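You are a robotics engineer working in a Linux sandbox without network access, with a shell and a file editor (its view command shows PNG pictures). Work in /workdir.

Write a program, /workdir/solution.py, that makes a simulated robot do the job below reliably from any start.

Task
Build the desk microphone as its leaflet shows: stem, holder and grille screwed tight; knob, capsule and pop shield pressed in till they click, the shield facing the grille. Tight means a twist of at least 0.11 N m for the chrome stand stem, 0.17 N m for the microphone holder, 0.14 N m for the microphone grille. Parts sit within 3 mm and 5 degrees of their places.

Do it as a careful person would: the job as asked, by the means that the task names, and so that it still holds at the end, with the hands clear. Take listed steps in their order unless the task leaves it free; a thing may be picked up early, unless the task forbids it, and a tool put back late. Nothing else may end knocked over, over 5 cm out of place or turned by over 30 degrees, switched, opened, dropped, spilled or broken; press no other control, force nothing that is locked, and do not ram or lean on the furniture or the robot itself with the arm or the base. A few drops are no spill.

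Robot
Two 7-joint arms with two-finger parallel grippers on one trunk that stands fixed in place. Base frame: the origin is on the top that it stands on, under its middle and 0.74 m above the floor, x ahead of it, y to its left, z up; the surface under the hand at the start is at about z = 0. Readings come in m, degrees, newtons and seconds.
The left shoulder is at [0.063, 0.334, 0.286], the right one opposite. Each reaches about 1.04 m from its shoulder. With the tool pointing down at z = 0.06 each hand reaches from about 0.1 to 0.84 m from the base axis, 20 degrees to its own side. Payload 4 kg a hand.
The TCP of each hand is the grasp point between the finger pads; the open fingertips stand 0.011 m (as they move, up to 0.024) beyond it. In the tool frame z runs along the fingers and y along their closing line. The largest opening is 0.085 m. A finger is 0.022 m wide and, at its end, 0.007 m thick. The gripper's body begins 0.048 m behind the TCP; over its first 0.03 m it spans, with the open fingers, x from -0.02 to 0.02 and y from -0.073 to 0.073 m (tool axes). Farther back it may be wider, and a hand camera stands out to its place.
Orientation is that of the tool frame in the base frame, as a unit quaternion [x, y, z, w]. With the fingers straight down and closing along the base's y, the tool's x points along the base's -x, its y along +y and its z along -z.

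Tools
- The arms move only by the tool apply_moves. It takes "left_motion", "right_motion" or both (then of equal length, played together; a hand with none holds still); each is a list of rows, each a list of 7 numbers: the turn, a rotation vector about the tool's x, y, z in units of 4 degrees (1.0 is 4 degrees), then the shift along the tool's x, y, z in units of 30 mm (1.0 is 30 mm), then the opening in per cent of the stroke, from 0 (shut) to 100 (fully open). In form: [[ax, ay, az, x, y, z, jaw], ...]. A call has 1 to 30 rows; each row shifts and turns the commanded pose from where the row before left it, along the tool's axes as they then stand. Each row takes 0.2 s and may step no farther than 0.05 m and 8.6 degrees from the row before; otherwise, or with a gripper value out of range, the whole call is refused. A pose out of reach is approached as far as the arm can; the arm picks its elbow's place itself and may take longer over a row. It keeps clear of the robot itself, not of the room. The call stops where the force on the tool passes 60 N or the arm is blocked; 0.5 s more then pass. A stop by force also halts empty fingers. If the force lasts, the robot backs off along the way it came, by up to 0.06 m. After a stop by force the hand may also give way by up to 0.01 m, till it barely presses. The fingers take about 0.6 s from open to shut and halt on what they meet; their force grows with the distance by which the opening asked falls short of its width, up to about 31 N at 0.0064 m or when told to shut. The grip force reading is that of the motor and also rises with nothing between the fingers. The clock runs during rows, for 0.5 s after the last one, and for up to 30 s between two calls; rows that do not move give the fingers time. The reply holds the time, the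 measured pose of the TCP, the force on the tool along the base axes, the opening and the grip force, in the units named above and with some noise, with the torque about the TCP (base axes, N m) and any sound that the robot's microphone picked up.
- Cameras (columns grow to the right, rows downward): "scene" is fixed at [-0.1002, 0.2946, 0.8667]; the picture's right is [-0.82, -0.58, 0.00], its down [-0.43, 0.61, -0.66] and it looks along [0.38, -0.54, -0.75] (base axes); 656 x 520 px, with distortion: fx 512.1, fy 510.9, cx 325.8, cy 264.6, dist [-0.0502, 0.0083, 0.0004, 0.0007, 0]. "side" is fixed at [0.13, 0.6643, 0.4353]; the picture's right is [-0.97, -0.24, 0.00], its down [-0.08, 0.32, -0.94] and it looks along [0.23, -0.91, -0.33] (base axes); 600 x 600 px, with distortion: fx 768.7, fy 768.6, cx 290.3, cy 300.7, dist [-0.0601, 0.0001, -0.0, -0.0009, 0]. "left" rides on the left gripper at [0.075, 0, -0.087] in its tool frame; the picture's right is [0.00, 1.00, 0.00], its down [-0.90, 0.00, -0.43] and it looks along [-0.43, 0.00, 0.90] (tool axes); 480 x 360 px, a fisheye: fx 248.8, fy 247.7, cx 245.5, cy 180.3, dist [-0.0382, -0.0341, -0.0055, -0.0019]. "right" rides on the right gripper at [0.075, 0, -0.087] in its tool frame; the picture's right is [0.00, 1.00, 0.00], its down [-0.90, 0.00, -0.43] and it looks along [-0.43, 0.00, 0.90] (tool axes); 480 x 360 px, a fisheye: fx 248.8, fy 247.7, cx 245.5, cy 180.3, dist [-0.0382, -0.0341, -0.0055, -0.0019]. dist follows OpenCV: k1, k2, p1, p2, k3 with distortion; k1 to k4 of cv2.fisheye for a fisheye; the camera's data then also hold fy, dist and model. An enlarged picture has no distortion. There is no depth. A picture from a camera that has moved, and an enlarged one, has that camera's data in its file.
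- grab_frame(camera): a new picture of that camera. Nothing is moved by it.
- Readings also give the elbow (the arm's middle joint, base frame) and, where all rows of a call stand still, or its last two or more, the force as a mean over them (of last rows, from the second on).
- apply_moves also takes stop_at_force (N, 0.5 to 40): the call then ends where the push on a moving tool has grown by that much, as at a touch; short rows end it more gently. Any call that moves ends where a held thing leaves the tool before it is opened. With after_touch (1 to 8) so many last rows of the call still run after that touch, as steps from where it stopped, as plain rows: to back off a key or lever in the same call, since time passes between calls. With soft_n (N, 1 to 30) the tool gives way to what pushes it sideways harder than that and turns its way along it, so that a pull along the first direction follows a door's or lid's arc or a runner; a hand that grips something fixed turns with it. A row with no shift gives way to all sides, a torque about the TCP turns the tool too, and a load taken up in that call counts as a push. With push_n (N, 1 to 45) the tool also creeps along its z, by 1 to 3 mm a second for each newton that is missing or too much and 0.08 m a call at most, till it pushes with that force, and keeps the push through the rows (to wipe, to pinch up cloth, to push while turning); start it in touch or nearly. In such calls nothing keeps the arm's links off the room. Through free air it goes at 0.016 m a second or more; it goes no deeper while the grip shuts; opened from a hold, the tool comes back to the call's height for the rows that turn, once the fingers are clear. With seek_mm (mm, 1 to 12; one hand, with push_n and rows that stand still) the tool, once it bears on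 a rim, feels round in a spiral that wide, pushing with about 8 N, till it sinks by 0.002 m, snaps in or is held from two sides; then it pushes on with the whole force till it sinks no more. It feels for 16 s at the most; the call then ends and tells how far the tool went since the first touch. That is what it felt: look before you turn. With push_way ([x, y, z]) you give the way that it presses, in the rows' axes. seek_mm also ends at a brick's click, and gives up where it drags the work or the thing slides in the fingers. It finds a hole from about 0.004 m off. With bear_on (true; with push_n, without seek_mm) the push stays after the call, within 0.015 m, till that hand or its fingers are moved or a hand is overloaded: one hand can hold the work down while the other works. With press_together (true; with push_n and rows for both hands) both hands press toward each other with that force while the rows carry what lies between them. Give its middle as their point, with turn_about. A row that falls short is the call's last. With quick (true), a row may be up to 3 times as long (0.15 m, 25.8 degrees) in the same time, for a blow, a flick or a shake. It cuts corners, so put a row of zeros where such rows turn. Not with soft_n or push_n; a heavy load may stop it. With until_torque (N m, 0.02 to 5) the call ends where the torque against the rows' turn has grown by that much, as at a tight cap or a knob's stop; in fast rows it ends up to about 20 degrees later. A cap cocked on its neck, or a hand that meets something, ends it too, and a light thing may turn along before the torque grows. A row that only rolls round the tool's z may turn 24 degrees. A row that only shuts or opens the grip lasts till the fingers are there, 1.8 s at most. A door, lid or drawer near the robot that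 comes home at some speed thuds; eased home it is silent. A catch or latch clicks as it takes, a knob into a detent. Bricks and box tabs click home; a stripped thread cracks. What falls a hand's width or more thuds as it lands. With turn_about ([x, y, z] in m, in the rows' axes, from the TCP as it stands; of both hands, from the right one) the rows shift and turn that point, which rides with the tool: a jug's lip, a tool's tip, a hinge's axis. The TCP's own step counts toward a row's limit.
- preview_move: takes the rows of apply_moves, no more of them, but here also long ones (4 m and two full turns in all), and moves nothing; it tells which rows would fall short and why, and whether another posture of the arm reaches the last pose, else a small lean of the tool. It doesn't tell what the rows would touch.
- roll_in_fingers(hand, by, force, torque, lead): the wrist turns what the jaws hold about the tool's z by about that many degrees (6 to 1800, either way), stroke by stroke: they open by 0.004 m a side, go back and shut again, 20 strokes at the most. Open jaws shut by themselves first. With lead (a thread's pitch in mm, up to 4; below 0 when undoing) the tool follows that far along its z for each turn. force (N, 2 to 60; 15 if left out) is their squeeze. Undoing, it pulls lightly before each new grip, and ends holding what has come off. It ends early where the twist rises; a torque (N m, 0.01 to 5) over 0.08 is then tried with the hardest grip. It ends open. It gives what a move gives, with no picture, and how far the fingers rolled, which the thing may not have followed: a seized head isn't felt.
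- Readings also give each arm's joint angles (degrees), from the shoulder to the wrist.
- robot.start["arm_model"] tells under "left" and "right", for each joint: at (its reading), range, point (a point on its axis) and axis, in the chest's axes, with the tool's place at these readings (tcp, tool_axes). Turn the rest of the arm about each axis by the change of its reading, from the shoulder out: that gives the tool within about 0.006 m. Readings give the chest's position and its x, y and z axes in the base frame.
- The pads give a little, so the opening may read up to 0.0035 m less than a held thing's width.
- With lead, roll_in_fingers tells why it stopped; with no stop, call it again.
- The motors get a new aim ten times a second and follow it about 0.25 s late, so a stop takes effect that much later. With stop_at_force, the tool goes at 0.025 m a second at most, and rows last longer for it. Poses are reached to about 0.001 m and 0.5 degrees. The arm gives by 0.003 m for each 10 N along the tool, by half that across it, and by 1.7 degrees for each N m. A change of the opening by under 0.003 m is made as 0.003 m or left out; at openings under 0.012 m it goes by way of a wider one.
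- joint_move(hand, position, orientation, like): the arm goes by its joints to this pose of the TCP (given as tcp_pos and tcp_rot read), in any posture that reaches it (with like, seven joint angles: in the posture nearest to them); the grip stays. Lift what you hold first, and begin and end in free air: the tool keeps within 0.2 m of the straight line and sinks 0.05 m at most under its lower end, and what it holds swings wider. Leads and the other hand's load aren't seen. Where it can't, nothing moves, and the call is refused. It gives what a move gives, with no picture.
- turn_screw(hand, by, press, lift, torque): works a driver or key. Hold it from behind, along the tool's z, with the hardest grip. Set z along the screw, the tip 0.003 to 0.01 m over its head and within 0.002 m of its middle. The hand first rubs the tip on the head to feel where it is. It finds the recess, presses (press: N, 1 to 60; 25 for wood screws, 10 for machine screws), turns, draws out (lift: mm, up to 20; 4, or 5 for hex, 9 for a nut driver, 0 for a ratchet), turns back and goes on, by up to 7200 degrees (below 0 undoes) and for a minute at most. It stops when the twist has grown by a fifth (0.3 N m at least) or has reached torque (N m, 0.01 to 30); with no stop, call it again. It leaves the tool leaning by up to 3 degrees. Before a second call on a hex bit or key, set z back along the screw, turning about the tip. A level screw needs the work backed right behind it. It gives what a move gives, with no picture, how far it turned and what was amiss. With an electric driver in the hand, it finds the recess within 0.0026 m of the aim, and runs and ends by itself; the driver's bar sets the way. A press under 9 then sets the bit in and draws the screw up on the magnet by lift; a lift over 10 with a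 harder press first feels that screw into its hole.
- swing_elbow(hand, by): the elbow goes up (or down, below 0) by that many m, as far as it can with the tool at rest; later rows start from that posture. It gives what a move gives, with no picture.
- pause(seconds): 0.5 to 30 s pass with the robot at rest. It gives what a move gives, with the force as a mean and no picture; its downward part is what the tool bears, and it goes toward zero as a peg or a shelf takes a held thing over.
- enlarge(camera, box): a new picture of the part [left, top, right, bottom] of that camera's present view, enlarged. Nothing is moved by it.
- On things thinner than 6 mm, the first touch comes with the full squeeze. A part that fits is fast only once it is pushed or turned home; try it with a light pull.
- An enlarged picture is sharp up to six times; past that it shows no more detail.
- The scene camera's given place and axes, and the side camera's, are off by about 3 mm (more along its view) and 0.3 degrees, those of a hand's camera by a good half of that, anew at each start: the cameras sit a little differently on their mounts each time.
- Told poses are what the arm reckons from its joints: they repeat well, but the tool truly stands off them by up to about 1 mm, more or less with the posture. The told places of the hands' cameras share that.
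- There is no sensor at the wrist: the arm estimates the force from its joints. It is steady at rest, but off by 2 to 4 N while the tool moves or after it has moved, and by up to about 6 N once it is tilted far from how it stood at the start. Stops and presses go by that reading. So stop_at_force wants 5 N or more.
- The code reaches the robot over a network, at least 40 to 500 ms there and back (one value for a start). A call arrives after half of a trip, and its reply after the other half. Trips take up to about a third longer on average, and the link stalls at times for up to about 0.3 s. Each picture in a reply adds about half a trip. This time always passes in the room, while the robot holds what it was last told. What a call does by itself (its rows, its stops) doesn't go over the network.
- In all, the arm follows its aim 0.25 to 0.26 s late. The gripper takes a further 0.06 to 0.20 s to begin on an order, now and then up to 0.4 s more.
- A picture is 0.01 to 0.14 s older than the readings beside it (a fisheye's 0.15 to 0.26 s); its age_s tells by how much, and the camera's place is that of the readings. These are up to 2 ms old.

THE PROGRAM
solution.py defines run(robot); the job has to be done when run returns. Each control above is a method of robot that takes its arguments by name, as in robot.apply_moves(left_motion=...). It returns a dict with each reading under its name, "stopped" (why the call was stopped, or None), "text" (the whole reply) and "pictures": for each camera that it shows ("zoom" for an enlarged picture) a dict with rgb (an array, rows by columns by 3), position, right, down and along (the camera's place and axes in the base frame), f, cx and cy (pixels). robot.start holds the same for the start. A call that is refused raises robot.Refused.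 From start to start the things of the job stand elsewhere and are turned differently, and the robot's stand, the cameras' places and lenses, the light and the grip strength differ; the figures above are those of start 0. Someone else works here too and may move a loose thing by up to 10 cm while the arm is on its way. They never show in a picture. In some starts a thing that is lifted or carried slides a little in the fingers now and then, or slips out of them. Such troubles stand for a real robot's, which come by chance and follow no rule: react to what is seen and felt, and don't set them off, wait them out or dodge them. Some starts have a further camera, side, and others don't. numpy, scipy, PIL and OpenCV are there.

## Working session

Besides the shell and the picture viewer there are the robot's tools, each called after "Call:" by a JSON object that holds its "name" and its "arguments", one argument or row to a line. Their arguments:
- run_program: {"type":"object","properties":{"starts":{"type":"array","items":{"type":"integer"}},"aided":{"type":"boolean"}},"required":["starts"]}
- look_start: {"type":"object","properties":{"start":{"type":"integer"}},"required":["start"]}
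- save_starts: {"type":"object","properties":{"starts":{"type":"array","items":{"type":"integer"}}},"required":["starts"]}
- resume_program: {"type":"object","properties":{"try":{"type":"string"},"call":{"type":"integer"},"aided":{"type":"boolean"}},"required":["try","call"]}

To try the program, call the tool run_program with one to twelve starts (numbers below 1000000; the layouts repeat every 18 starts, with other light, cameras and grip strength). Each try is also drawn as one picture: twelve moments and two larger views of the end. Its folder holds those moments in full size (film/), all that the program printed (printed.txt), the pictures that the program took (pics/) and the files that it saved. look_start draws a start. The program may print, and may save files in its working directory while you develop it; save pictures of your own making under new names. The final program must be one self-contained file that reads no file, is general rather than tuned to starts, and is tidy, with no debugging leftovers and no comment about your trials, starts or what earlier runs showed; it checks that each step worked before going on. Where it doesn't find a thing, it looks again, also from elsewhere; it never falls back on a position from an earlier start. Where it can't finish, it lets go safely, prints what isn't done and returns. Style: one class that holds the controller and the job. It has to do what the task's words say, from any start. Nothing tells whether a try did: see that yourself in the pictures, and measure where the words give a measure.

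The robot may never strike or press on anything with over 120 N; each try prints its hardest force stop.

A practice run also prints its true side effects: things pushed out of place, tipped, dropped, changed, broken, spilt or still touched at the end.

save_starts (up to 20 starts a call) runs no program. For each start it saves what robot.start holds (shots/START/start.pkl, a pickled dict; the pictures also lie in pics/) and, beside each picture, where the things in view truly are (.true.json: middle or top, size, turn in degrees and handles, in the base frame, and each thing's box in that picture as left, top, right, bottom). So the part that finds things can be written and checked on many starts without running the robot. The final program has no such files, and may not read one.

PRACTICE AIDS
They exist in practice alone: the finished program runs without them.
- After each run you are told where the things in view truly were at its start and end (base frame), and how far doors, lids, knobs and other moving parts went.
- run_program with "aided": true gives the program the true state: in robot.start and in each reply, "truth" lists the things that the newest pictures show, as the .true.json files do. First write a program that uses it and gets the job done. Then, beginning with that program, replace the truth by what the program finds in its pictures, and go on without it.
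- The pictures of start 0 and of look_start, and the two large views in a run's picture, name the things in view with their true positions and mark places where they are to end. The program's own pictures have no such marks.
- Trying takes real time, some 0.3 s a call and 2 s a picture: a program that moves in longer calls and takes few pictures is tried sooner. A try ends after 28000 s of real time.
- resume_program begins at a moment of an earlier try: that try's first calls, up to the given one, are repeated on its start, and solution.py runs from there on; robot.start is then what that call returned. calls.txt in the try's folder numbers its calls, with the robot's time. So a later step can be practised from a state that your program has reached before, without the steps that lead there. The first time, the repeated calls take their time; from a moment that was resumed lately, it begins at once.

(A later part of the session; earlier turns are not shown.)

```bash
cd /workdir && wc -l src/*.py dev/*.py && cat dev/build.py dev/x3.py dev/harness.py dev/ed.py
```

```text
   137 src/a_geometry.py
   136 src/b_arm.py
   162 src/c_parts.py
   243 src/d_vision.py
   211 src/dd_search.py
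   131 src/de_grips.py
   281 src/e_control.py
   201 src/f_find.py
   172 src/g_handle.py
   207 src/h_fit.py
    44 dev/ba.py
     4 dev/build.py
    12 dev/cal.py
    36 dev/collect.py
     4 dev/ed.py
    98 dev/harness.py
    70 dev/lib0.py
     9 dev/mont.py
    16 dev/ov.py
    33 dev/show.py
    18 dev/x1.py
    15 dev/x2.py
     8 dev/x3.py
    22 dev/x4.py
  2270 total
import sys,glob
src=''.join(open(f).read() for f in sorted(glob.glob('/workdir/src/[a-y]*_*.py')))
tail=open('/workdir/dev/harness.py').read()+open(sys.argv[1]).read() if len(sys.argv)>1 else open('/workdir/src/z_run.py').read()
open('/workdir/solution.py','w').write(src+tail)

def script(b, resumed):
    Dev.most = 0
    if not resumed:
        b.tag = 'survey'; b.survey(); b.checkpoint('survey')
    for name in SEATS:
        if name not in b.fitted:
            b.fit_part(name)

# ---- dev harness
import pickle, os, time as _time, traceback
np.set_printoptions(precision=2, suppress=True, linewidth=200)
class Dev(MicrophoneBuilder):
    troubles = 0; most = 4; ncalls = 0; shots = []; tag = ''; log = None
    def note(self, *a):
        print(f'[{self.ncalls} {self.state["time"]:.0f}s]', *a, file=Dev.log, flush=True)
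    def call(self, control, **arguments):
        self.ncalls += 1
        try:
            r = super().call(control, **arguments)
        except self.robot.Refused as e:
            self.ncalls -= 1
            self.note('REFUSED', control, str(e)[:200]); raise
        if 'truth' in r: self.truth = {**getattr(self, 'truth', {}), **{t['name']: t for t in r['truth']}} if isinstance(r['truth'], list) else r['truth']
        opts = {k: v for k, v in arguments.items() if not k.endswith('motion') and k not in ('like', 'orientation', 'position', 'box', 'push_way')}
        extra = [l for l in r.get('text', '').split('\n') if any(w in l.lower() for w in ('sound', 'heard', 'click', 'thud', 'crack'))]
        if r.get('stopped') or extra or control == 'roll_in_fingers' or 'seek_mm' in arguments:
            self.note(control, opts, r.get('fingers rolled', ''), 'STOP:', (r.get('stopped') or '').split(';')[0][:150], extra)
        print(self.ncalls, control, opts, r.get('text', '')[:1500], file=Dev.full, flush=True)
        return r
    def shoot(self, hand, point, radius, blinds=()):
        v = super().shoot(hand, point, radius, blinds)
        if v is not None:
            Dev.shots.append(dict(rgb=v.rgb, f=v.f, centre=v.centre, told=v.told, tool=v.tool, opening=v.opening, hand=hand, carried=v.carried,
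                                  tag=self.tag, call=self.ncalls, err=self.mount_error[hand], point=point))
        return v
    def checkpoint(self, name):
        d = {k: v for k, v in vars(self).items() if k not in ('robot', 'clutter', 'sides')}
        d['state'] = {k: v for k, v in d['state'].items() if k != 'pictures'}
        d['cloth'] = [c.corners for c in self.clutter]
        pickle.dump(d, open(f'ck_{name}.pkl', 'wb')); self.note('ck', name)
    def see_load(self, hand):
        before = self.load[hand].place; Dev.best = 0
        r = super().see_load(hand); l = self.load[hand]
        self.note('load', l.name, 'seen %.2f' % Dev.best, 'foot', l.place[:3, 3] * 1000, 'axis', np.degrees(l.place[:2, 2]), 'moved %.2f mm %.1f deg' % (gap(before, l.place)[0] * 1000, gap(before, l.place)[1]), 'w %.1f' % (self.width(hand) * 1000))
        return r
    def examine(self, name):
        self.tag = name; Dev.best = 0; r = super().examine(name)
        self.note('examine', name, r, 'seen %.2f' % Dev.best, *((middle_of(name, self.things[name]) * 1000, 'tilt %.1f' % angle_between(self.things[name][:3, 2], UP)) if name in self.things else ()), '' if r else [d[0] for d in self.decoys])
        return r
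    def find_on_seat(self, name):
        Dev.best = 0; r = super().find_on_seat(name)
        self.note('on seat', name, 'seen %.2f' % Dev.best, *(() if r is None else ((middle_of(name, r) - middle_of(name, self.seat(name))) * 1000, 'tilt %.1f' % angle_between(r[:3, 2], UP), 'yaw %.1f' % wrapped(2 * (azimuth(r[:3, 0]) - azimuth(self.seat(name)[:3, 0]))).__truediv__(2))))
        return r
    def take(self, name, plan):
        self.note('take', name, plan.hand, plan.tilt, 'slant %.0f' % angle_between((self.things[name] @ plan.grip)[:3, 2], -UP), 'w %.0f/%.0f' % (plan.width * 1000, plan.opening * 1000)); super().take(name, plan)
    def set_jaws(self, hand, opening):
        if opening == 0: self.shoot(hand, transform(self.tool(hand), 0.02 * UP), 0.07)
        super().set_jaws(hand, opening)
    def sight_seat(self, hand, name):
        old = self.seat(name); r = super().sight_seat(hand, name); self.note('seat', name, (r - old)[:3, 3] * 1000, 'seen %.2f' % Dev.edges); return r
    def look_round(self, wanted=None):
        self.note('look_round', wanted); self.tag = 'survey'; super().look_round(wanted)
        self.note('found', {n: (middle_of(n, p) * 1000).round().astype(int).tolist() for n, p in self.things.items() if n in SEATS and n not in self.fitted})
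    def off(self, hand):
        return (self.tool(hand) @ self.load[hand].place - self.dev_seat)[:3, 3] * 1000 if self.load[hand] and hasattr(self, 'dev_seat') else ''
    def enter(self, hand, name, seat):
        self.dev_seat, self.hand = seat, hand; self.checkpoint(name + 'over')
        r = super().enter(hand, name, seat); self.note('entered', r, self.off(hand), self.state[hand + '_ft_force']); return r
    def bear_down(self, hand, force, **o):
        before = self.off(hand); r = super().bear_down(hand, force, **o); self.note('bore', force, before, self.off(hand), self.state[hand + '_ft_force']); return r
    def hold_body(self, hand, screwing):
        self.checkpoint('hold'); super().hold_body(hand, screwing)
        self.note('holding', self.tool(hand)[:3, 3] * 1000, self.tool(hand)[:3, 2], self.tool(hand)[2, 0], self.state[hand + '_ft_force'], self.width(hand))
    def fit_part(self, name):
        super().fit_part(name); self.checkpoint(name)
    def empty_hands(self):
        self.checkpoint('trouble%d' % self.ncalls); Dev.troubles += 1
        if Dev.troubles > Dev.most: raise KeyError('too many troubles')
        super().empty_hands()

_likeness, _evidence, _require = likeness, evidence, require
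def likeness(*a):
    r = _likeness(*a); Dev.best = max(getattr(Dev, 'best', 0), r); return r
def evidence(*a):
    Dev.edges = _evidence(*a); return Dev.edges
def require(condition, otherwise):
    if not condition and Dev.log: print('   FAILED:', otherwise, file=Dev.log, flush=True)
    _require(condition, otherwise)

def begin(robot):
    Dev.log = open('log.txt', 'w'); Dev.full = open('full.txt', 'w')
    if robot.start['time'] > 0:
        d = pickle.load(open(open('/workdir/dev/resume.txt').read().strip(), 'rb'))
        b = Dev.__new__(Dev); vars(b).update({'way_back': dict(left=None, right=None), 'decoys': [], 'fastened': list(d['fitted']), **d}); b.robot = robot; b.sides = cycle((180, 90, 270, 0)); b.clutter = [heap(c, 0.05) for c in d['cloth']]
        b.state.update(robot.start); return b, True
    return Dev(robot), False

def run(robot):
    b, resumed = begin(robot)
    try:
        script(b, resumed)
    except Exception:
        b.note(traceback.format_exc()); print(traceback.format_exc().strip().split('\n')[-1])
    finally:
        pickle.dump(dict(views=Dev.shots), open('data.pkl', 'wb'))
def sub(f,a,b,n=1):
    f='/workdir/'+f; s=open(f).read(); assert s.count(a)>=1,(f,a); open(f,'w').write(s.replace(a,b) if n==0 else s.replace(a,b,n))
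def cut(f,start,end,new):
    f='/workdir/'+f; s=open(f).read(); i=s.index(start); j=s.index(end,i) if end else len(s); open(f,'w').write(s[:i]+new+s[j:])
```

```bash
cd /workdir && cat src/a_geometry.py src/b_arm.py src/c_parts.py
```

```text
"""Builds the desk microphone in the order of its leaflet.

Lengths are in metres and angles in degrees unless a name says otherwise. A pose is a 4 x 4 matrix in
the robot's base frame. A part's own frame has its origin in the middle of its foot and z along its axis.
"""
from itertools import cycle, product
from operator import itemgetter
from types import SimpleNamespace

import cv2
import numpy as np
from numpy.lib.stride_tricks import sliding_window_view
from scipy.spatial import cKDTree
from scipy.spatial.transform import Rotation

HANDS = ("left", "right")
UP = np.array([0.0, 0.0, 1.0])
CIRCLE = np.array([(np.cos(a), np.sin(a), 0.0) for a in np.arange(16) * np.pi / 8])
score = itemgetter(0)


# ---------------------------------------------------------------- geometry

def unit(vector):
    vector = np.asarray(vector, float)
    return vector / np.maximum(np.linalg.norm(vector, axis=-1, keepdims=True), 1e-12)


def pose(position=(0, 0, 0), rotation=np.eye(3)):
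    matrix = np.eye(4)
    matrix[:3, :3], matrix[:3, 3] = rotation, position
    return matrix


def twist_pose(twist):
    """The pose for three shifts and a rotation vector in radians."""
    return pose(twist[:3], Rotation.from_rotvec(twist[3:]).as_matrix())


def inverse(matrix):
    return np.linalg.inv(matrix)


def transform(matrix, points):
    return np.asarray(points, float) @ matrix[:3, :3].T + matrix[:3, 3]


def shifted(matrix, shift):
    return pose(matrix[:3, 3] + shift, matrix[:3, :3])


def turn(axis, degrees):
    return Rotation.from_rotvec(unit(axis) * np.radians(degrees)).as_matrix()


def heading(degrees):
    return np.array([np.cos(np.radians(degrees)), np.sin(np.radians(degrees)), 0.0])


def azimuth(vector):
    return float(np.degrees(np.arctan2(vector[1], vector[0])))


def angle_between(first, second):
    return float(np.degrees(np.arccos(np.clip(unit(first) @ unit(second), -1, 1))))


def frame(z_axis, x_hint=(1.0, 0.013, 0.007)):
    """The rotation with this z axis whose x axis lies nearest to the hint."""
    z_axis = unit(z_axis)
    y_axis = unit(np.cross(z_axis, x_hint))
    return np.column_stack([np.cross(y_axis, z_axis), y_axis, z_axis])


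def pointing_down(camera_azimuth):
    return frame(-UP, heading(camera_azimuth))


def blend(start, end, share):
    swing = Rotation.from_matrix(start[:3, :3].T @ end[:3, :3]).as_rotvec()
    return pose(start[:3, 3] + share * (end[:3, 3] - start[:3, 3]),
                start[:3, :3] @ Rotation.from_rotvec(share * swing).as_matrix())


def gap(start, end):
    """The distance and the angle between two poses."""
    swing = Rotation.from_matrix(start[:3, :3].T @ end[:3, :3]).magnitude()
    return float(np.linalg.norm(end[:3, 3] - start[:3, 3])), float(np.degrees(swing))


def cylinder(start, end, radius):
    """A solid cylinder: its signed distance function and points that enclose it."""
    start, end = np.asarray(start, float), np.asarray(end, float)
    middle, axis, half = (start + end) / 2, unit(end - start), np.linalg.norm(end - start) / 2

    def distance(points):
        offset = points - middle
        along = offset @ axis
        radial = np.sqrt(np.maximum(np.einsum("...i,...i", offset, offset) - along ** 2, 0)) - radius
        axial = np.abs(along) - half
        return np.minimum(np.maximum(radial, axial), 0) + np.hypot(np.maximum(radial, 0), np.maximum(axial, 0))
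    rim = 1.02 * radius * CIRCLE @ frame(axis).T
    return SimpleNamespace(distance=distance, corners=np.vstack([start + rim, end + rim]))


def box(place, low, high):
    """A solid box between two corners in the frame of a pose."""
    middle, half = np.add(low, high) / 2, np.subtract(high, low) / 2

    def distance(points):
        excess = np.abs((points - place[:3, 3]) @ place[:3, :3] - middle) - half
        x, y, z = np.moveaxis(excess, -1, 0)
        outside = np.maximum(excess, 0)
        return np.minimum(np.maximum(np.maximum(x, y), z), 0) + np.sqrt(np.einsum("...i,...i", outside, outside))
    return SimpleNamespace(distance=distance, corners=transform(place, list(product(*zip(low, high)))))


def heap(points, height):
    """A solid that rises to this height over the points."""
    tree = cKDTree(points[:, :2])

    def distance(queries):
        aside = tree.query(queries[..., :2])[0]
        return np.maximum(queries[..., 2] - height, aside - 0.015)
    return SimpleNamespace(distance=distance, corners=points)


def clearance(centres, radii, solids):
    """The least room between sets of spheres and the solids, one value for each set and 0.06 at most."""
    room = np.full(centres.shape[:-2], 0.06)
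    middles = centres.mean(-2)
    extents = (np.linalg.norm(centres - middles[..., None, :], axis=-1) + radii).max(-1)
    for solid in solids:
        near = solid.distance(middles) - extents < room
        if near.any():
            room[near] = np.minimum(room[near], (solid.distance(centres[near]) - radii).min(-1))
    return room

# ---------------------------------------------------------------- arm and hand

CAMERA_MOUNT = pose([0.075, 0, -0.087], np.array([[0, 1, 0], [-0.9026, 0, -0.4305], [-0.4305, 0, 0.9026]]).T)
FULL_OPENING = 0.085
PAD_HALF_WIDTH, PAD_LENGTH = 0.011, 0.0375
ELBOW_SWINGS = (0, 35, -35, 70, -70)


def fingertip(opening):
    """How far the fingertips stand beyond the TCP at this opening."""
    return float(np.interp(opening, [0, 0.01, 0.022, 0.045, 0.06, 0.075, 0.085],
                           [0.0239, 0.0242, 0.0239, 0.0218, 0.0189, 0.0146, 0.0109]))


def finger_spheres(opening):
    """Rows of x, y, z and radius that cover both fingers in the tool frame."""
    half, tip = opening / 2, fingertip(opening)
    rows = [(x, half + 0.0035, tip - 0.0035 - 0.0075 * k, 0.0035) for x in (-0.0075, 0, 0.0075) for k in range(5)]
    rows += [(x, half + y, tip, 0.0) for x in (-PAD_HALF_WIDTH, PAD_HALF_WIDTH) for y in (0, 0.007)]
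    rows += [(x, half + 0.0085, tip - 0.01 - 0.009 * k, 0.005) for x in (-0.003, 0.003) for k in range(4)]
    knuckle = np.array([0.055 + 0.12 * opening, -0.061 - 0.27 * opening])
    for share in np.linspace(0, 1, 4):
        outer = knuckle + share * (np.array([half + 0.023, tip - 0.046]) - knuckle)
        inner = (1 - share) * np.array([0.0127, -0.078]) + share * np.array([half + 0.007, tip - 0.044])
        rows += [(x, *outer, 0.009) for x in (-0.007, 0.007)] + [(x, *inner, 0.006) for x in (-0.014, 0, 0.014)]
    rows = np.array(rows)
    return np.vstack([rows, rows * [1, -1, 1, 1]])


def palm_spheres():
    """Rows of x, y, z and radius that cover the gripper's body, the cameras and the wrist."""
    rows = [(0, 0, -0.068, 0.02), (0.082, 0, -0.102, 0.022), (0.055, 0, -0.115, 0.012), (0, 0, -0.31, 0.058)]
    rows += [(0, y, -0.085, 0.022) for y in (-0.022, 0.022)]
    rows += [(0.06, y, -0.148, 0.022) for y in (-0.03, 0, 0.03)]
    rows += [(-0.042, y, z, 0.018) for y in (-0.008, 0.008) for z in (-0.089, -0.107)]
    rows += [(0.022 * np.cos(a), 0.022 * np.sin(a), -0.11, 0.018) for a in np.radians(np.arange(0, 360, 45))]
    rows += [(0, 0, z, 0.044) for z in np.arange(-0.135, -0.3, -0.03)]
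    return np.array(rows)


PALM = palm_spheres()


def hand_spheres(*openings):
    return np.vstack([PALM] + [finger_spheres(opening) for opening in openings])


def carried_by(tools, spheres):
    """The spheres' centres at each of the tool poses."""
    return spheres[:, :3] @ np.swapaxes(tools[..., :3, :3], -1, -2) + tools[..., None, :3, 3]


def arm_chain(model, chest):
    """The joints of one arm in the base frame."""
    limits = np.array(model["range"], float)
    return SimpleNamespace(
        at=np.array(model["at"], float), low=limits[:, 0], high=limits[:, 1],
        point=transform(chest, model["point"]), axis=unit(model["axis"]) @ chest[:3, :3].T,
        tool=chest @ pose(model["tcp"], Rotation.from_matrix(np.array(model["tool_axes"]).T).as_matrix()))


def forward(arm, joints):
    """The tool poses, joint points and joint axes for rows of joint angles."""
    count = len(joints)
    rotation, shift = np.tile(np.eye(3), (count, 1, 1)), np.zeros((count, 3))
    points, axes = np.empty((count, 7, 3)), np.empty((count, 7, 3))
    for j in range(7):
        points[:, j], axes[:, j] = rotation @ arm.point[j] + shift, rotation @ arm.axis[j]
        angle = np.radians(joints[:, j] - arm.at[j])[:, None, None]
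        skew = np.cross(np.eye(3), arm.axis[j])
        rotation = rotation @ (np.eye(3) + np.sin(angle) * skew + (1 - np.cos(angle)) * (skew @ skew))
        shift = points[:, j] - rotation @ arm.point[j]
    tools = np.tile(np.eye(4), (count, 1, 1))
    tools[:, :3, :3], tools[:, :3, 3] = rotation @ arm.tool[:3, :3], rotation @ arm.tool[:3, 3] + shift
    return tools, points, axes


def wrapped(degrees):
    return (np.asarray(degrees) + 180) % 360 - 180


def solve_joints(arm, targets, seeds, rounds=12):
    """Joint angles that reach the targets with the seeds' elbow swing, and whether they do."""
    joints = np.array(seeds, float)
    for _ in range(rounds):
        tools, points, axes = forward(arm, joints)
        swing = Rotation.from_matrix(targets[:, :3, :3] @ np.swapaxes(tools[:, :3, :3], 1, 2)).as_rotvec()
        error = np.hstack([targets[:, :3, 3] - tools[:, :3, 3], 0.3 * swing])
        jacobian = np.concatenate([np.cross(axes, tools[:, None, :3, 3] - points), 0.3 * axes], 2)
        jacobian[:, 2] = 0
        normal = np.swapaxes(jacobian, 1, 2) @ jacobian + 1e-4 * np.eye(6)
        step = np.degrees(jacobian @ np.linalg.solve(normal, error[..., None]))[..., 0]
        joints += step / np.maximum(np.abs(step).max(1, keepdims=True) / 30, 1)
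    return joints, np.linalg.norm(error, axis=1) < 0.001


def postures(arm, targets):
    """For each target the postures with the elbow up: joint angles and whether they reach it."""
    seeds = np.array([[0, 20, swing, 90, 0, 70, 0] for swing in ELBOW_SWINGS], float)
    _, points, _ = forward(arm, seeds)
    wrists = targets[:, :3, 3] - 0.31 * targets[:, :3, 2] - arm.point[0]
    resting = points[:, 5] - arm.point[0]
    facing = np.arctan2(wrists[:, 1], wrists[:, 0])[:, None] - np.arctan2(resting[:, 1], resting[:, 0])
    seeds = np.tile(seeds, (len(targets), 1, 1))
    seeds[..., 0] = wrapped(np.degrees(facing)) * np.sign(arm.axis[0, 2])
    repeated = np.repeat(targets, len(ELBOW_SWINGS), 0)
    plain, reached = solve_joints(arm, repeated, seeds.reshape(-1, 7), 22)
    flipped, reached_flipped = solve_joints(arm, repeated, plain * [1, 1, 1, 1, 1, -1, 1] + [0, 0, 0, 0, 180, 0, 180], 6)
    shape = (len(targets), len(ELBOW_SWINGS))
    return (wrapped(np.concatenate([plain.reshape(*shape, 7), flipped.reshape(*shape, 7)], 1)),
            np.concatenate([reached.reshape(shape), reached_flipped.reshape(shape)], 1))


def strain(arm, joints):
    """How awkward postures are: near a joint's limit, a straight wrist or a low elbow; infinite if out of range."""
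    spare = np.minimum(joints - arm.low, arm.high - joints)
    comfortable = np.array([40, 25, 40, 10, 40, 15, 45])
    cost = 2 * (np.clip(1 - spare / comfortable, 0, 1) ** 2).sum(-1) + (joints[..., 2] / 70) ** 2
    cost += 2 * np.clip(1 - np.abs(joints[..., 5]) / 25, 0, 1) ** 2 + 2 * np.clip(1 - joints[..., 3] / 30, 0, 1) ** 2
    return np.where((spare > [5, 5, 5, 2, 8, 4, 8]).all(-1), cost, np.inf)


def between(corners):
    """Rows of joint angles in small steps from each posture to the next."""
    return np.vstack([np.linspace(a, b, int(np.abs(b - a).max() / 3) + 2) for a, b in zip(corners, corners[1:])])


def limb_spheres(points):
    """Centres and radii of spheres along the upper arm and the forearm."""
    shares = np.linspace(0, 1, 7)[:, None]
    upper = points[..., 1:2, :] + shares[3:] * (points[..., 3:4, :] - points[..., 1:2, :])
    lower = points[..., 3:4, :] + shares[1:] * (points[..., 5:6, :] - points[..., 3:4, :])
    centres = np.concatenate([upper, lower], -2)
    return centres, np.full(centres.shape[-2], 0.058)



# ---------------------------------------------------------------- the things

def lathe(*profile, painted=(), mirrors=()):
    """A solid of revolution from (radius, height) corners in mm, listed from its foot round the outside.

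    Painted rims are edges of colour alone. Mirrors are polished stretches, as radius, foot and top.
    """
    profile = np.array(profile, float) / 1000
    radius, height = profile.max(0)
    solid = np.zeros((int(height / 1e-4) + 3, int(radius / 1e-4) + 8), np.uint8)
    mirrored = np.where(profile[:, :1] == 0, profile - [5e-4, 0], profile)
    cv2.fillPoly(solid, [np.round((mirrored / 1e-4 + [5, 1]) * 16).astype(np.int32)], 1, shift=4)
    solid = cv2.erode(solid, np.ones((3, 3), np.uint8), borderValue=0)[1:, 5:]
    solid[:, :2] = solid[:, 2:3]
    before, after = unit(profile - np.roll(profile, 1, 0)), unit(np.roll(profile, -1, 0) - profile)
    rims = np.column_stack([profile, before, after])[profile[:, 0] > 0]
    rims = np.vstack([rims] + [[r / 1000, z / 1000, 1, 0, 0, 1] for r, z in painted])
    return SimpleNamespace(profile=profile, radius=radius, height=height, solid=solid.astype(bool), rims=rims,
                           mirrors=np.reshape(mirrors, (-1, 3)) / 1000)


def rounded(radius, height, fillet):
    """The corners of a rounded upper edge."""
    return [(radius - fillet * (1 - np.cos(a)), height - fillet * (1 - np.sin(a)))
            for a in np.radians(np.linspace(0, 90, 6))]


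def loop(*corners):
    return [(corners[k - 1], corners[k]) for k in range(len(corners))]


def rectangle(half_x, half_y, z):
    return loop((-half_x, -half_y, z), (half_x, -half_y, z), (half_x, half_y, z), (-half_x, half_y, z))


def bulk(shape, count=60):
    """Points spread evenly through a solid of revolution."""
    rows, columns = np.nonzero(shape.solid)
    volume = np.cumsum(columns + 0.5)
    chosen = np.searchsorted(volume, (np.arange(count) + 0.5) / count * volume[-1])
    angles = np.radians(137.5) * np.arange(count)
    return 1e-4 * np.column_stack([columns[chosen] * np.cos(angles), columns[chosen] * np.sin(angles), rows[chosen]])


def model(colour, lathes=(), lines=(), middle=None, inside=None):
    """How a thing looks: its colour, and edges from solids of revolution, each at a pose, and straight lines."""
    lathes = [(shape, pose()) if hasattr(shape, "profile") else shape for shape in lathes]
    middle = np.array([0, 0, lathes[0][0].height / 2] if middle is None else middle, float)
    inside = transform(lathes[0][1], bulk(lathes[0][0])) if inside is None else np.array(inside, float)
    corners = [transform(offset, [(r, 0, z) for r, z in shape.profile]) for shape, offset in lathes] + list(lines)
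    return SimpleNamespace(colour=colour, lathes=lathes, lines=list(lines), middle=middle, inside=inside,
                           size=float(np.linalg.norm(np.vstack(corners) - middle, axis=1).max()))


SHAPES = {
    "ring": lathe((21.55, 1), (22.5, 0), (27.9, 0), (27.9, 10.8), (27, 11.7), (21.55, 11.7)),
    "body": lathe((0, 0), (19.8, 0), (20.9, 1.1), (20.9, 85), (16.75, 85), (16.75, 92), (15.8, 93), (5.7, 93),
                  (4.3, 91.2), (4.3, 83), (0, 83), painted=[(20.9, 78), (20.9, 81)]),
    "knob": lathe((0, 11), (3.2, 11), (3.2, 1.4), (4.5, 0), (11, 0), (11, 16), (10, 17), (0, 17)),
    "capsule": lathe((0, 0), (2.8, 0), (3.9, 1.3), (3.9, 8), (11.1, 8), (11.1, 12), (12.2, 12), (12.2, 26.3),
                     (11.5, 27), (0, 27), painted=[(9.9, 27.3)]),
    "holder": lathe((0, 11), (4.9, 11), (4.9, 1.4), (6.2, 0), (13.9, 0), (13.9, 6), (25.4, 13), (25.4, 46),
                    (23.1, 46), (21.25, 44), (21.25, 16), (0, 16)),
    "grille": lathe((0, 48), (17.3, 38), (17.3, 1), (18.3, 0), (21.1, 0), (21.1, 10.1), (20.3, 10.1), (20.3, 37),
                    (19.6, 41), (17.6, 44.8), (14, 48.2), (8, 51), (0, 52)),
    "stem": lathe((0, 13), (4.9, 13), (4.9, 1.4), (6.2, 0), (10.5, 0), (10.5, 16), (9, 18.2), (9, 55), (4.75, 55),
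                  (4.75, 62.7), (3.9, 64), (0, 64), mirrors=[(10.5, 0, 16), (9, 18.2, 55)]),
}
COLOURS = dict(ring="orange", body="teal", knob="orange", capsule="gold", holder="black", grille="metal", stem="metal")
MODELS = {name: model(COLOURS[name], [shape]) for name, shape in SHAPES.items()}

BOARD_TOP, BASE_TOP, DISC_AT = 0.012, 0.02, 0.198
STUD_AT, SHAFT_AT, SOCKET_AT = np.array([[0, 0, BASE_TOP], [-0.04, -0.052, BASE_TOP], [-0.062, 0, BASE_TOP]])
BASE_ON_BOARD, STAND_AT = np.array([[0.015, 0, BOARD_TOP], [0.055, -0.235, BOARD_TOP]])

# For each part, in the order of the leaflet: where its foot ends up on the base, how far over that seat it first meets
# the rim of what takes it, how far over it its thread or catch then bears it, and what shows best where the seat is.
SEATS = {name: SimpleNamespace(at=at + rise / 1000 * UP, entry=entry / 1000, catch=catch / 1000, on=on)
         for name, at, rise, entry, catch, on in [
             ("knob", SHAFT_AT, 2.5, 8.5, 2, "base"), ("stem", STUD_AT, 0, 12, 5, "base"),
             ("holder", STUD_AT, 55, 9, 4.5, "base"), ("body", STUD_AT, 71, 30, 0.5, "holder"),
             ("ring", STUD_AT, 101, 55, 0.5, "body"), ("capsule", STUD_AT, 156, 8, 2, "body"),
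             ("grille", STUD_AT, 156, 8, 4.5, "body"), ("shield", SOCKET_AT, -13, 13, 2, "base")]}
TIGHT = dict(stem=0.11, holder=0.17, grille=0.14)
CLICKING = ("knob", "capsule", "shield")
PITCH_MM = 2.0
LEAFLET_SLOPE = pose(rotation=turn((0, 1, 0), 30))
MODELS["base"] = model("black", [
    lathe((0, 0), (79.9, 0), *rounded(79.9, 20, 4), (0, 20)),
    (lathe((0, 0), (4.75, 0), (4.75, 8), (4.5, 10.5), (4, 12), (0, 12)), pose(STUD_AT)),
    (lathe((0, 2), (3, 2), (3, 10.2), (2.2, 11), (0, 11)), pose(SHAFT_AT)),
    (lathe((0, 0), (4.3, 0), (4.3, 0.01), (0, 0.01)), pose(SOCKET_AT - 0.0015 * UP))], middle=STUD_AT)
DISC = lathe((0, 2.9), (30.9, 2.9), (30.9, 0), (35.9, 0), (35.9, 6), (30.9, 6), (30.9, 3.1), (0, 3.1))
COLLAR = [(0, 13.5), (6, 13.5), (7.4, 15), *rounded(7.4, 50, 2)]
MODELS["shield"] = model("black", [(DISC, pose((-0.003, 0, DISC_AT), frame((1, 0, 0), UP))),
                                   lathe(*COLLAR, (3.4, 50), (3.4, 162), (0, 162))], middle=(0, 0, 0.117))
MODELS["collar"] = model("black", [lathe(*COLLAR, (0, 50))], middle=(0, 0, 0.032))
MODELS["board"] = model("grey", lines=rectangle(0.11, 0.295, BOARD_TOP) + rectangle(0.115, 0.3, BOARD_TOP),
                        middle=(0, 0, 0), inside=[(x, y, BOARD_TOP) for x in (-0.1, 0.1) for y in np.linspace(-0.28, 0.28, 9)])
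MODELS["leaflet"] = model("unwooden", lines=[transform(LEAFLET_SLOPE, line) for line in loop(
    (0, -0.21, 0), (0, 0.21, 0), (0, 0.21, 0.3), (0, -0.21, 0.3))], middle=(0, 0, 0), inside=transform(
    LEAFLET_SLOPE, [(0, y, z) for y in np.linspace(-0.205, 0.205, 9) for z in (0.005, 0.05, 0.1, 0.15)]))


def middle_of(name, place):
    return transform(place, MODELS[name].middle)


def depth_below(name, rotation):
    """How far a part's lowest point lies under its middle when it is turned like this."""
    depths = []
    for shape, offset in MODELS[name].lathes:
        axis, origin = rotation @ offset[:3, 2], rotation @ (offset[:3, 3] - MODELS[name].middle)
        depths.append((shape.profile @ [np.hypot(*axis[:2]), -axis[2]]).max() - origin[2])
    return float(max(depths))


def resting(name, rotation, spot):
    """The pose of a part that is turned like this and has its lowest point at the spot's height."""
    return pose(spot + depth_below(name, rotation) * UP - rotation @ MODELS[name].middle, rotation)


def slices(name):
    """Foot, top and radius of each of the cylinders that make up a part."""
    starts, ends = SHAPES[name].profile, np.roll(SHAPES[name].profile, -1, 0)
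    return [(a[1], b[1], max(a[0], b[0])) for a, b in zip(starts, ends) if b[1] > a[1] and a[0] + b[0] > 0]


def part_spheres(name, place):
    """Rows of x, y, z and radius that cover the outside of a part."""
    if name == "shield":
        rows = [(0, 0, z, 0.0075 if 0.014 < z < 0.05 else 0.004) for z in np.arange(0.004, 0.165, 0.006)]
        rows += [(0, 0.031 * c, DISC_AT + 0.031 * s, 0.006) for c, s, _ in CIRCLE]
    else:
        shape = SHAPES[name]
        rows = [(*((max(r for low, high, r in slices(name) if low <= z <= high) - 0.002) * way + z * UP), 0.002)
                for z in np.linspace(0.002, shape.height - 0.002, int(shape.height / 0.012) + 2) for way in CIRCLE]
    rows = np.array(rows)
    return np.column_stack([transform(place, rows[:, :3]), rows[:, 3]])


def solids(name, place):
    """Solids that cover a thing."""
    def upright(foot, top, radius, x=0.0, y=0.0):
        return cylinder(*transform(place, [(x, y, foot), (x, y, top)]), radius)

    if name == "board":
        return [box(place, (-0.115, -0.3, 0), (0.115, 0.3, BOARD_TOP)), upright(0, 0.022, 0.005, -0.06, 0.145),
                box(place, (-0.08, -0.145, 0), (-0.06, -0.125, 0.022)), box(place, STAND_AT - 0.012, STAND_AT + 0.0135)]
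    if name == "base":
        return [upright(0, BASE_TOP, 0.08), upright(0, 0.032, 0.005), upright(0, 0.032, 0.005, *SHAFT_AT[:2])]
    if name == "leaflet":
        return [box(place @ LEAFLET_SLOPE, (0, -0.21, 0), (0.1, 0.21, 0.306)),
                box(place, (0.06, -0.21, 0), (0.2, 0.21, 0.1))]
    if name == "wall":
        return [box(place, (0, -2, 0), (1, 2, 2))]
    if name == "shield":
        return [upright(0, 0.05, 0.0075), upright(0, 0.17, 0.004),
                cylinder(*transform(place, [(-0.003, 0, DISC_AT), (0.003, 0, DISC_AT)]), 0.036)]
    return [upright(0, SHAPES[name].height, SHAPES[name].radius)]
```

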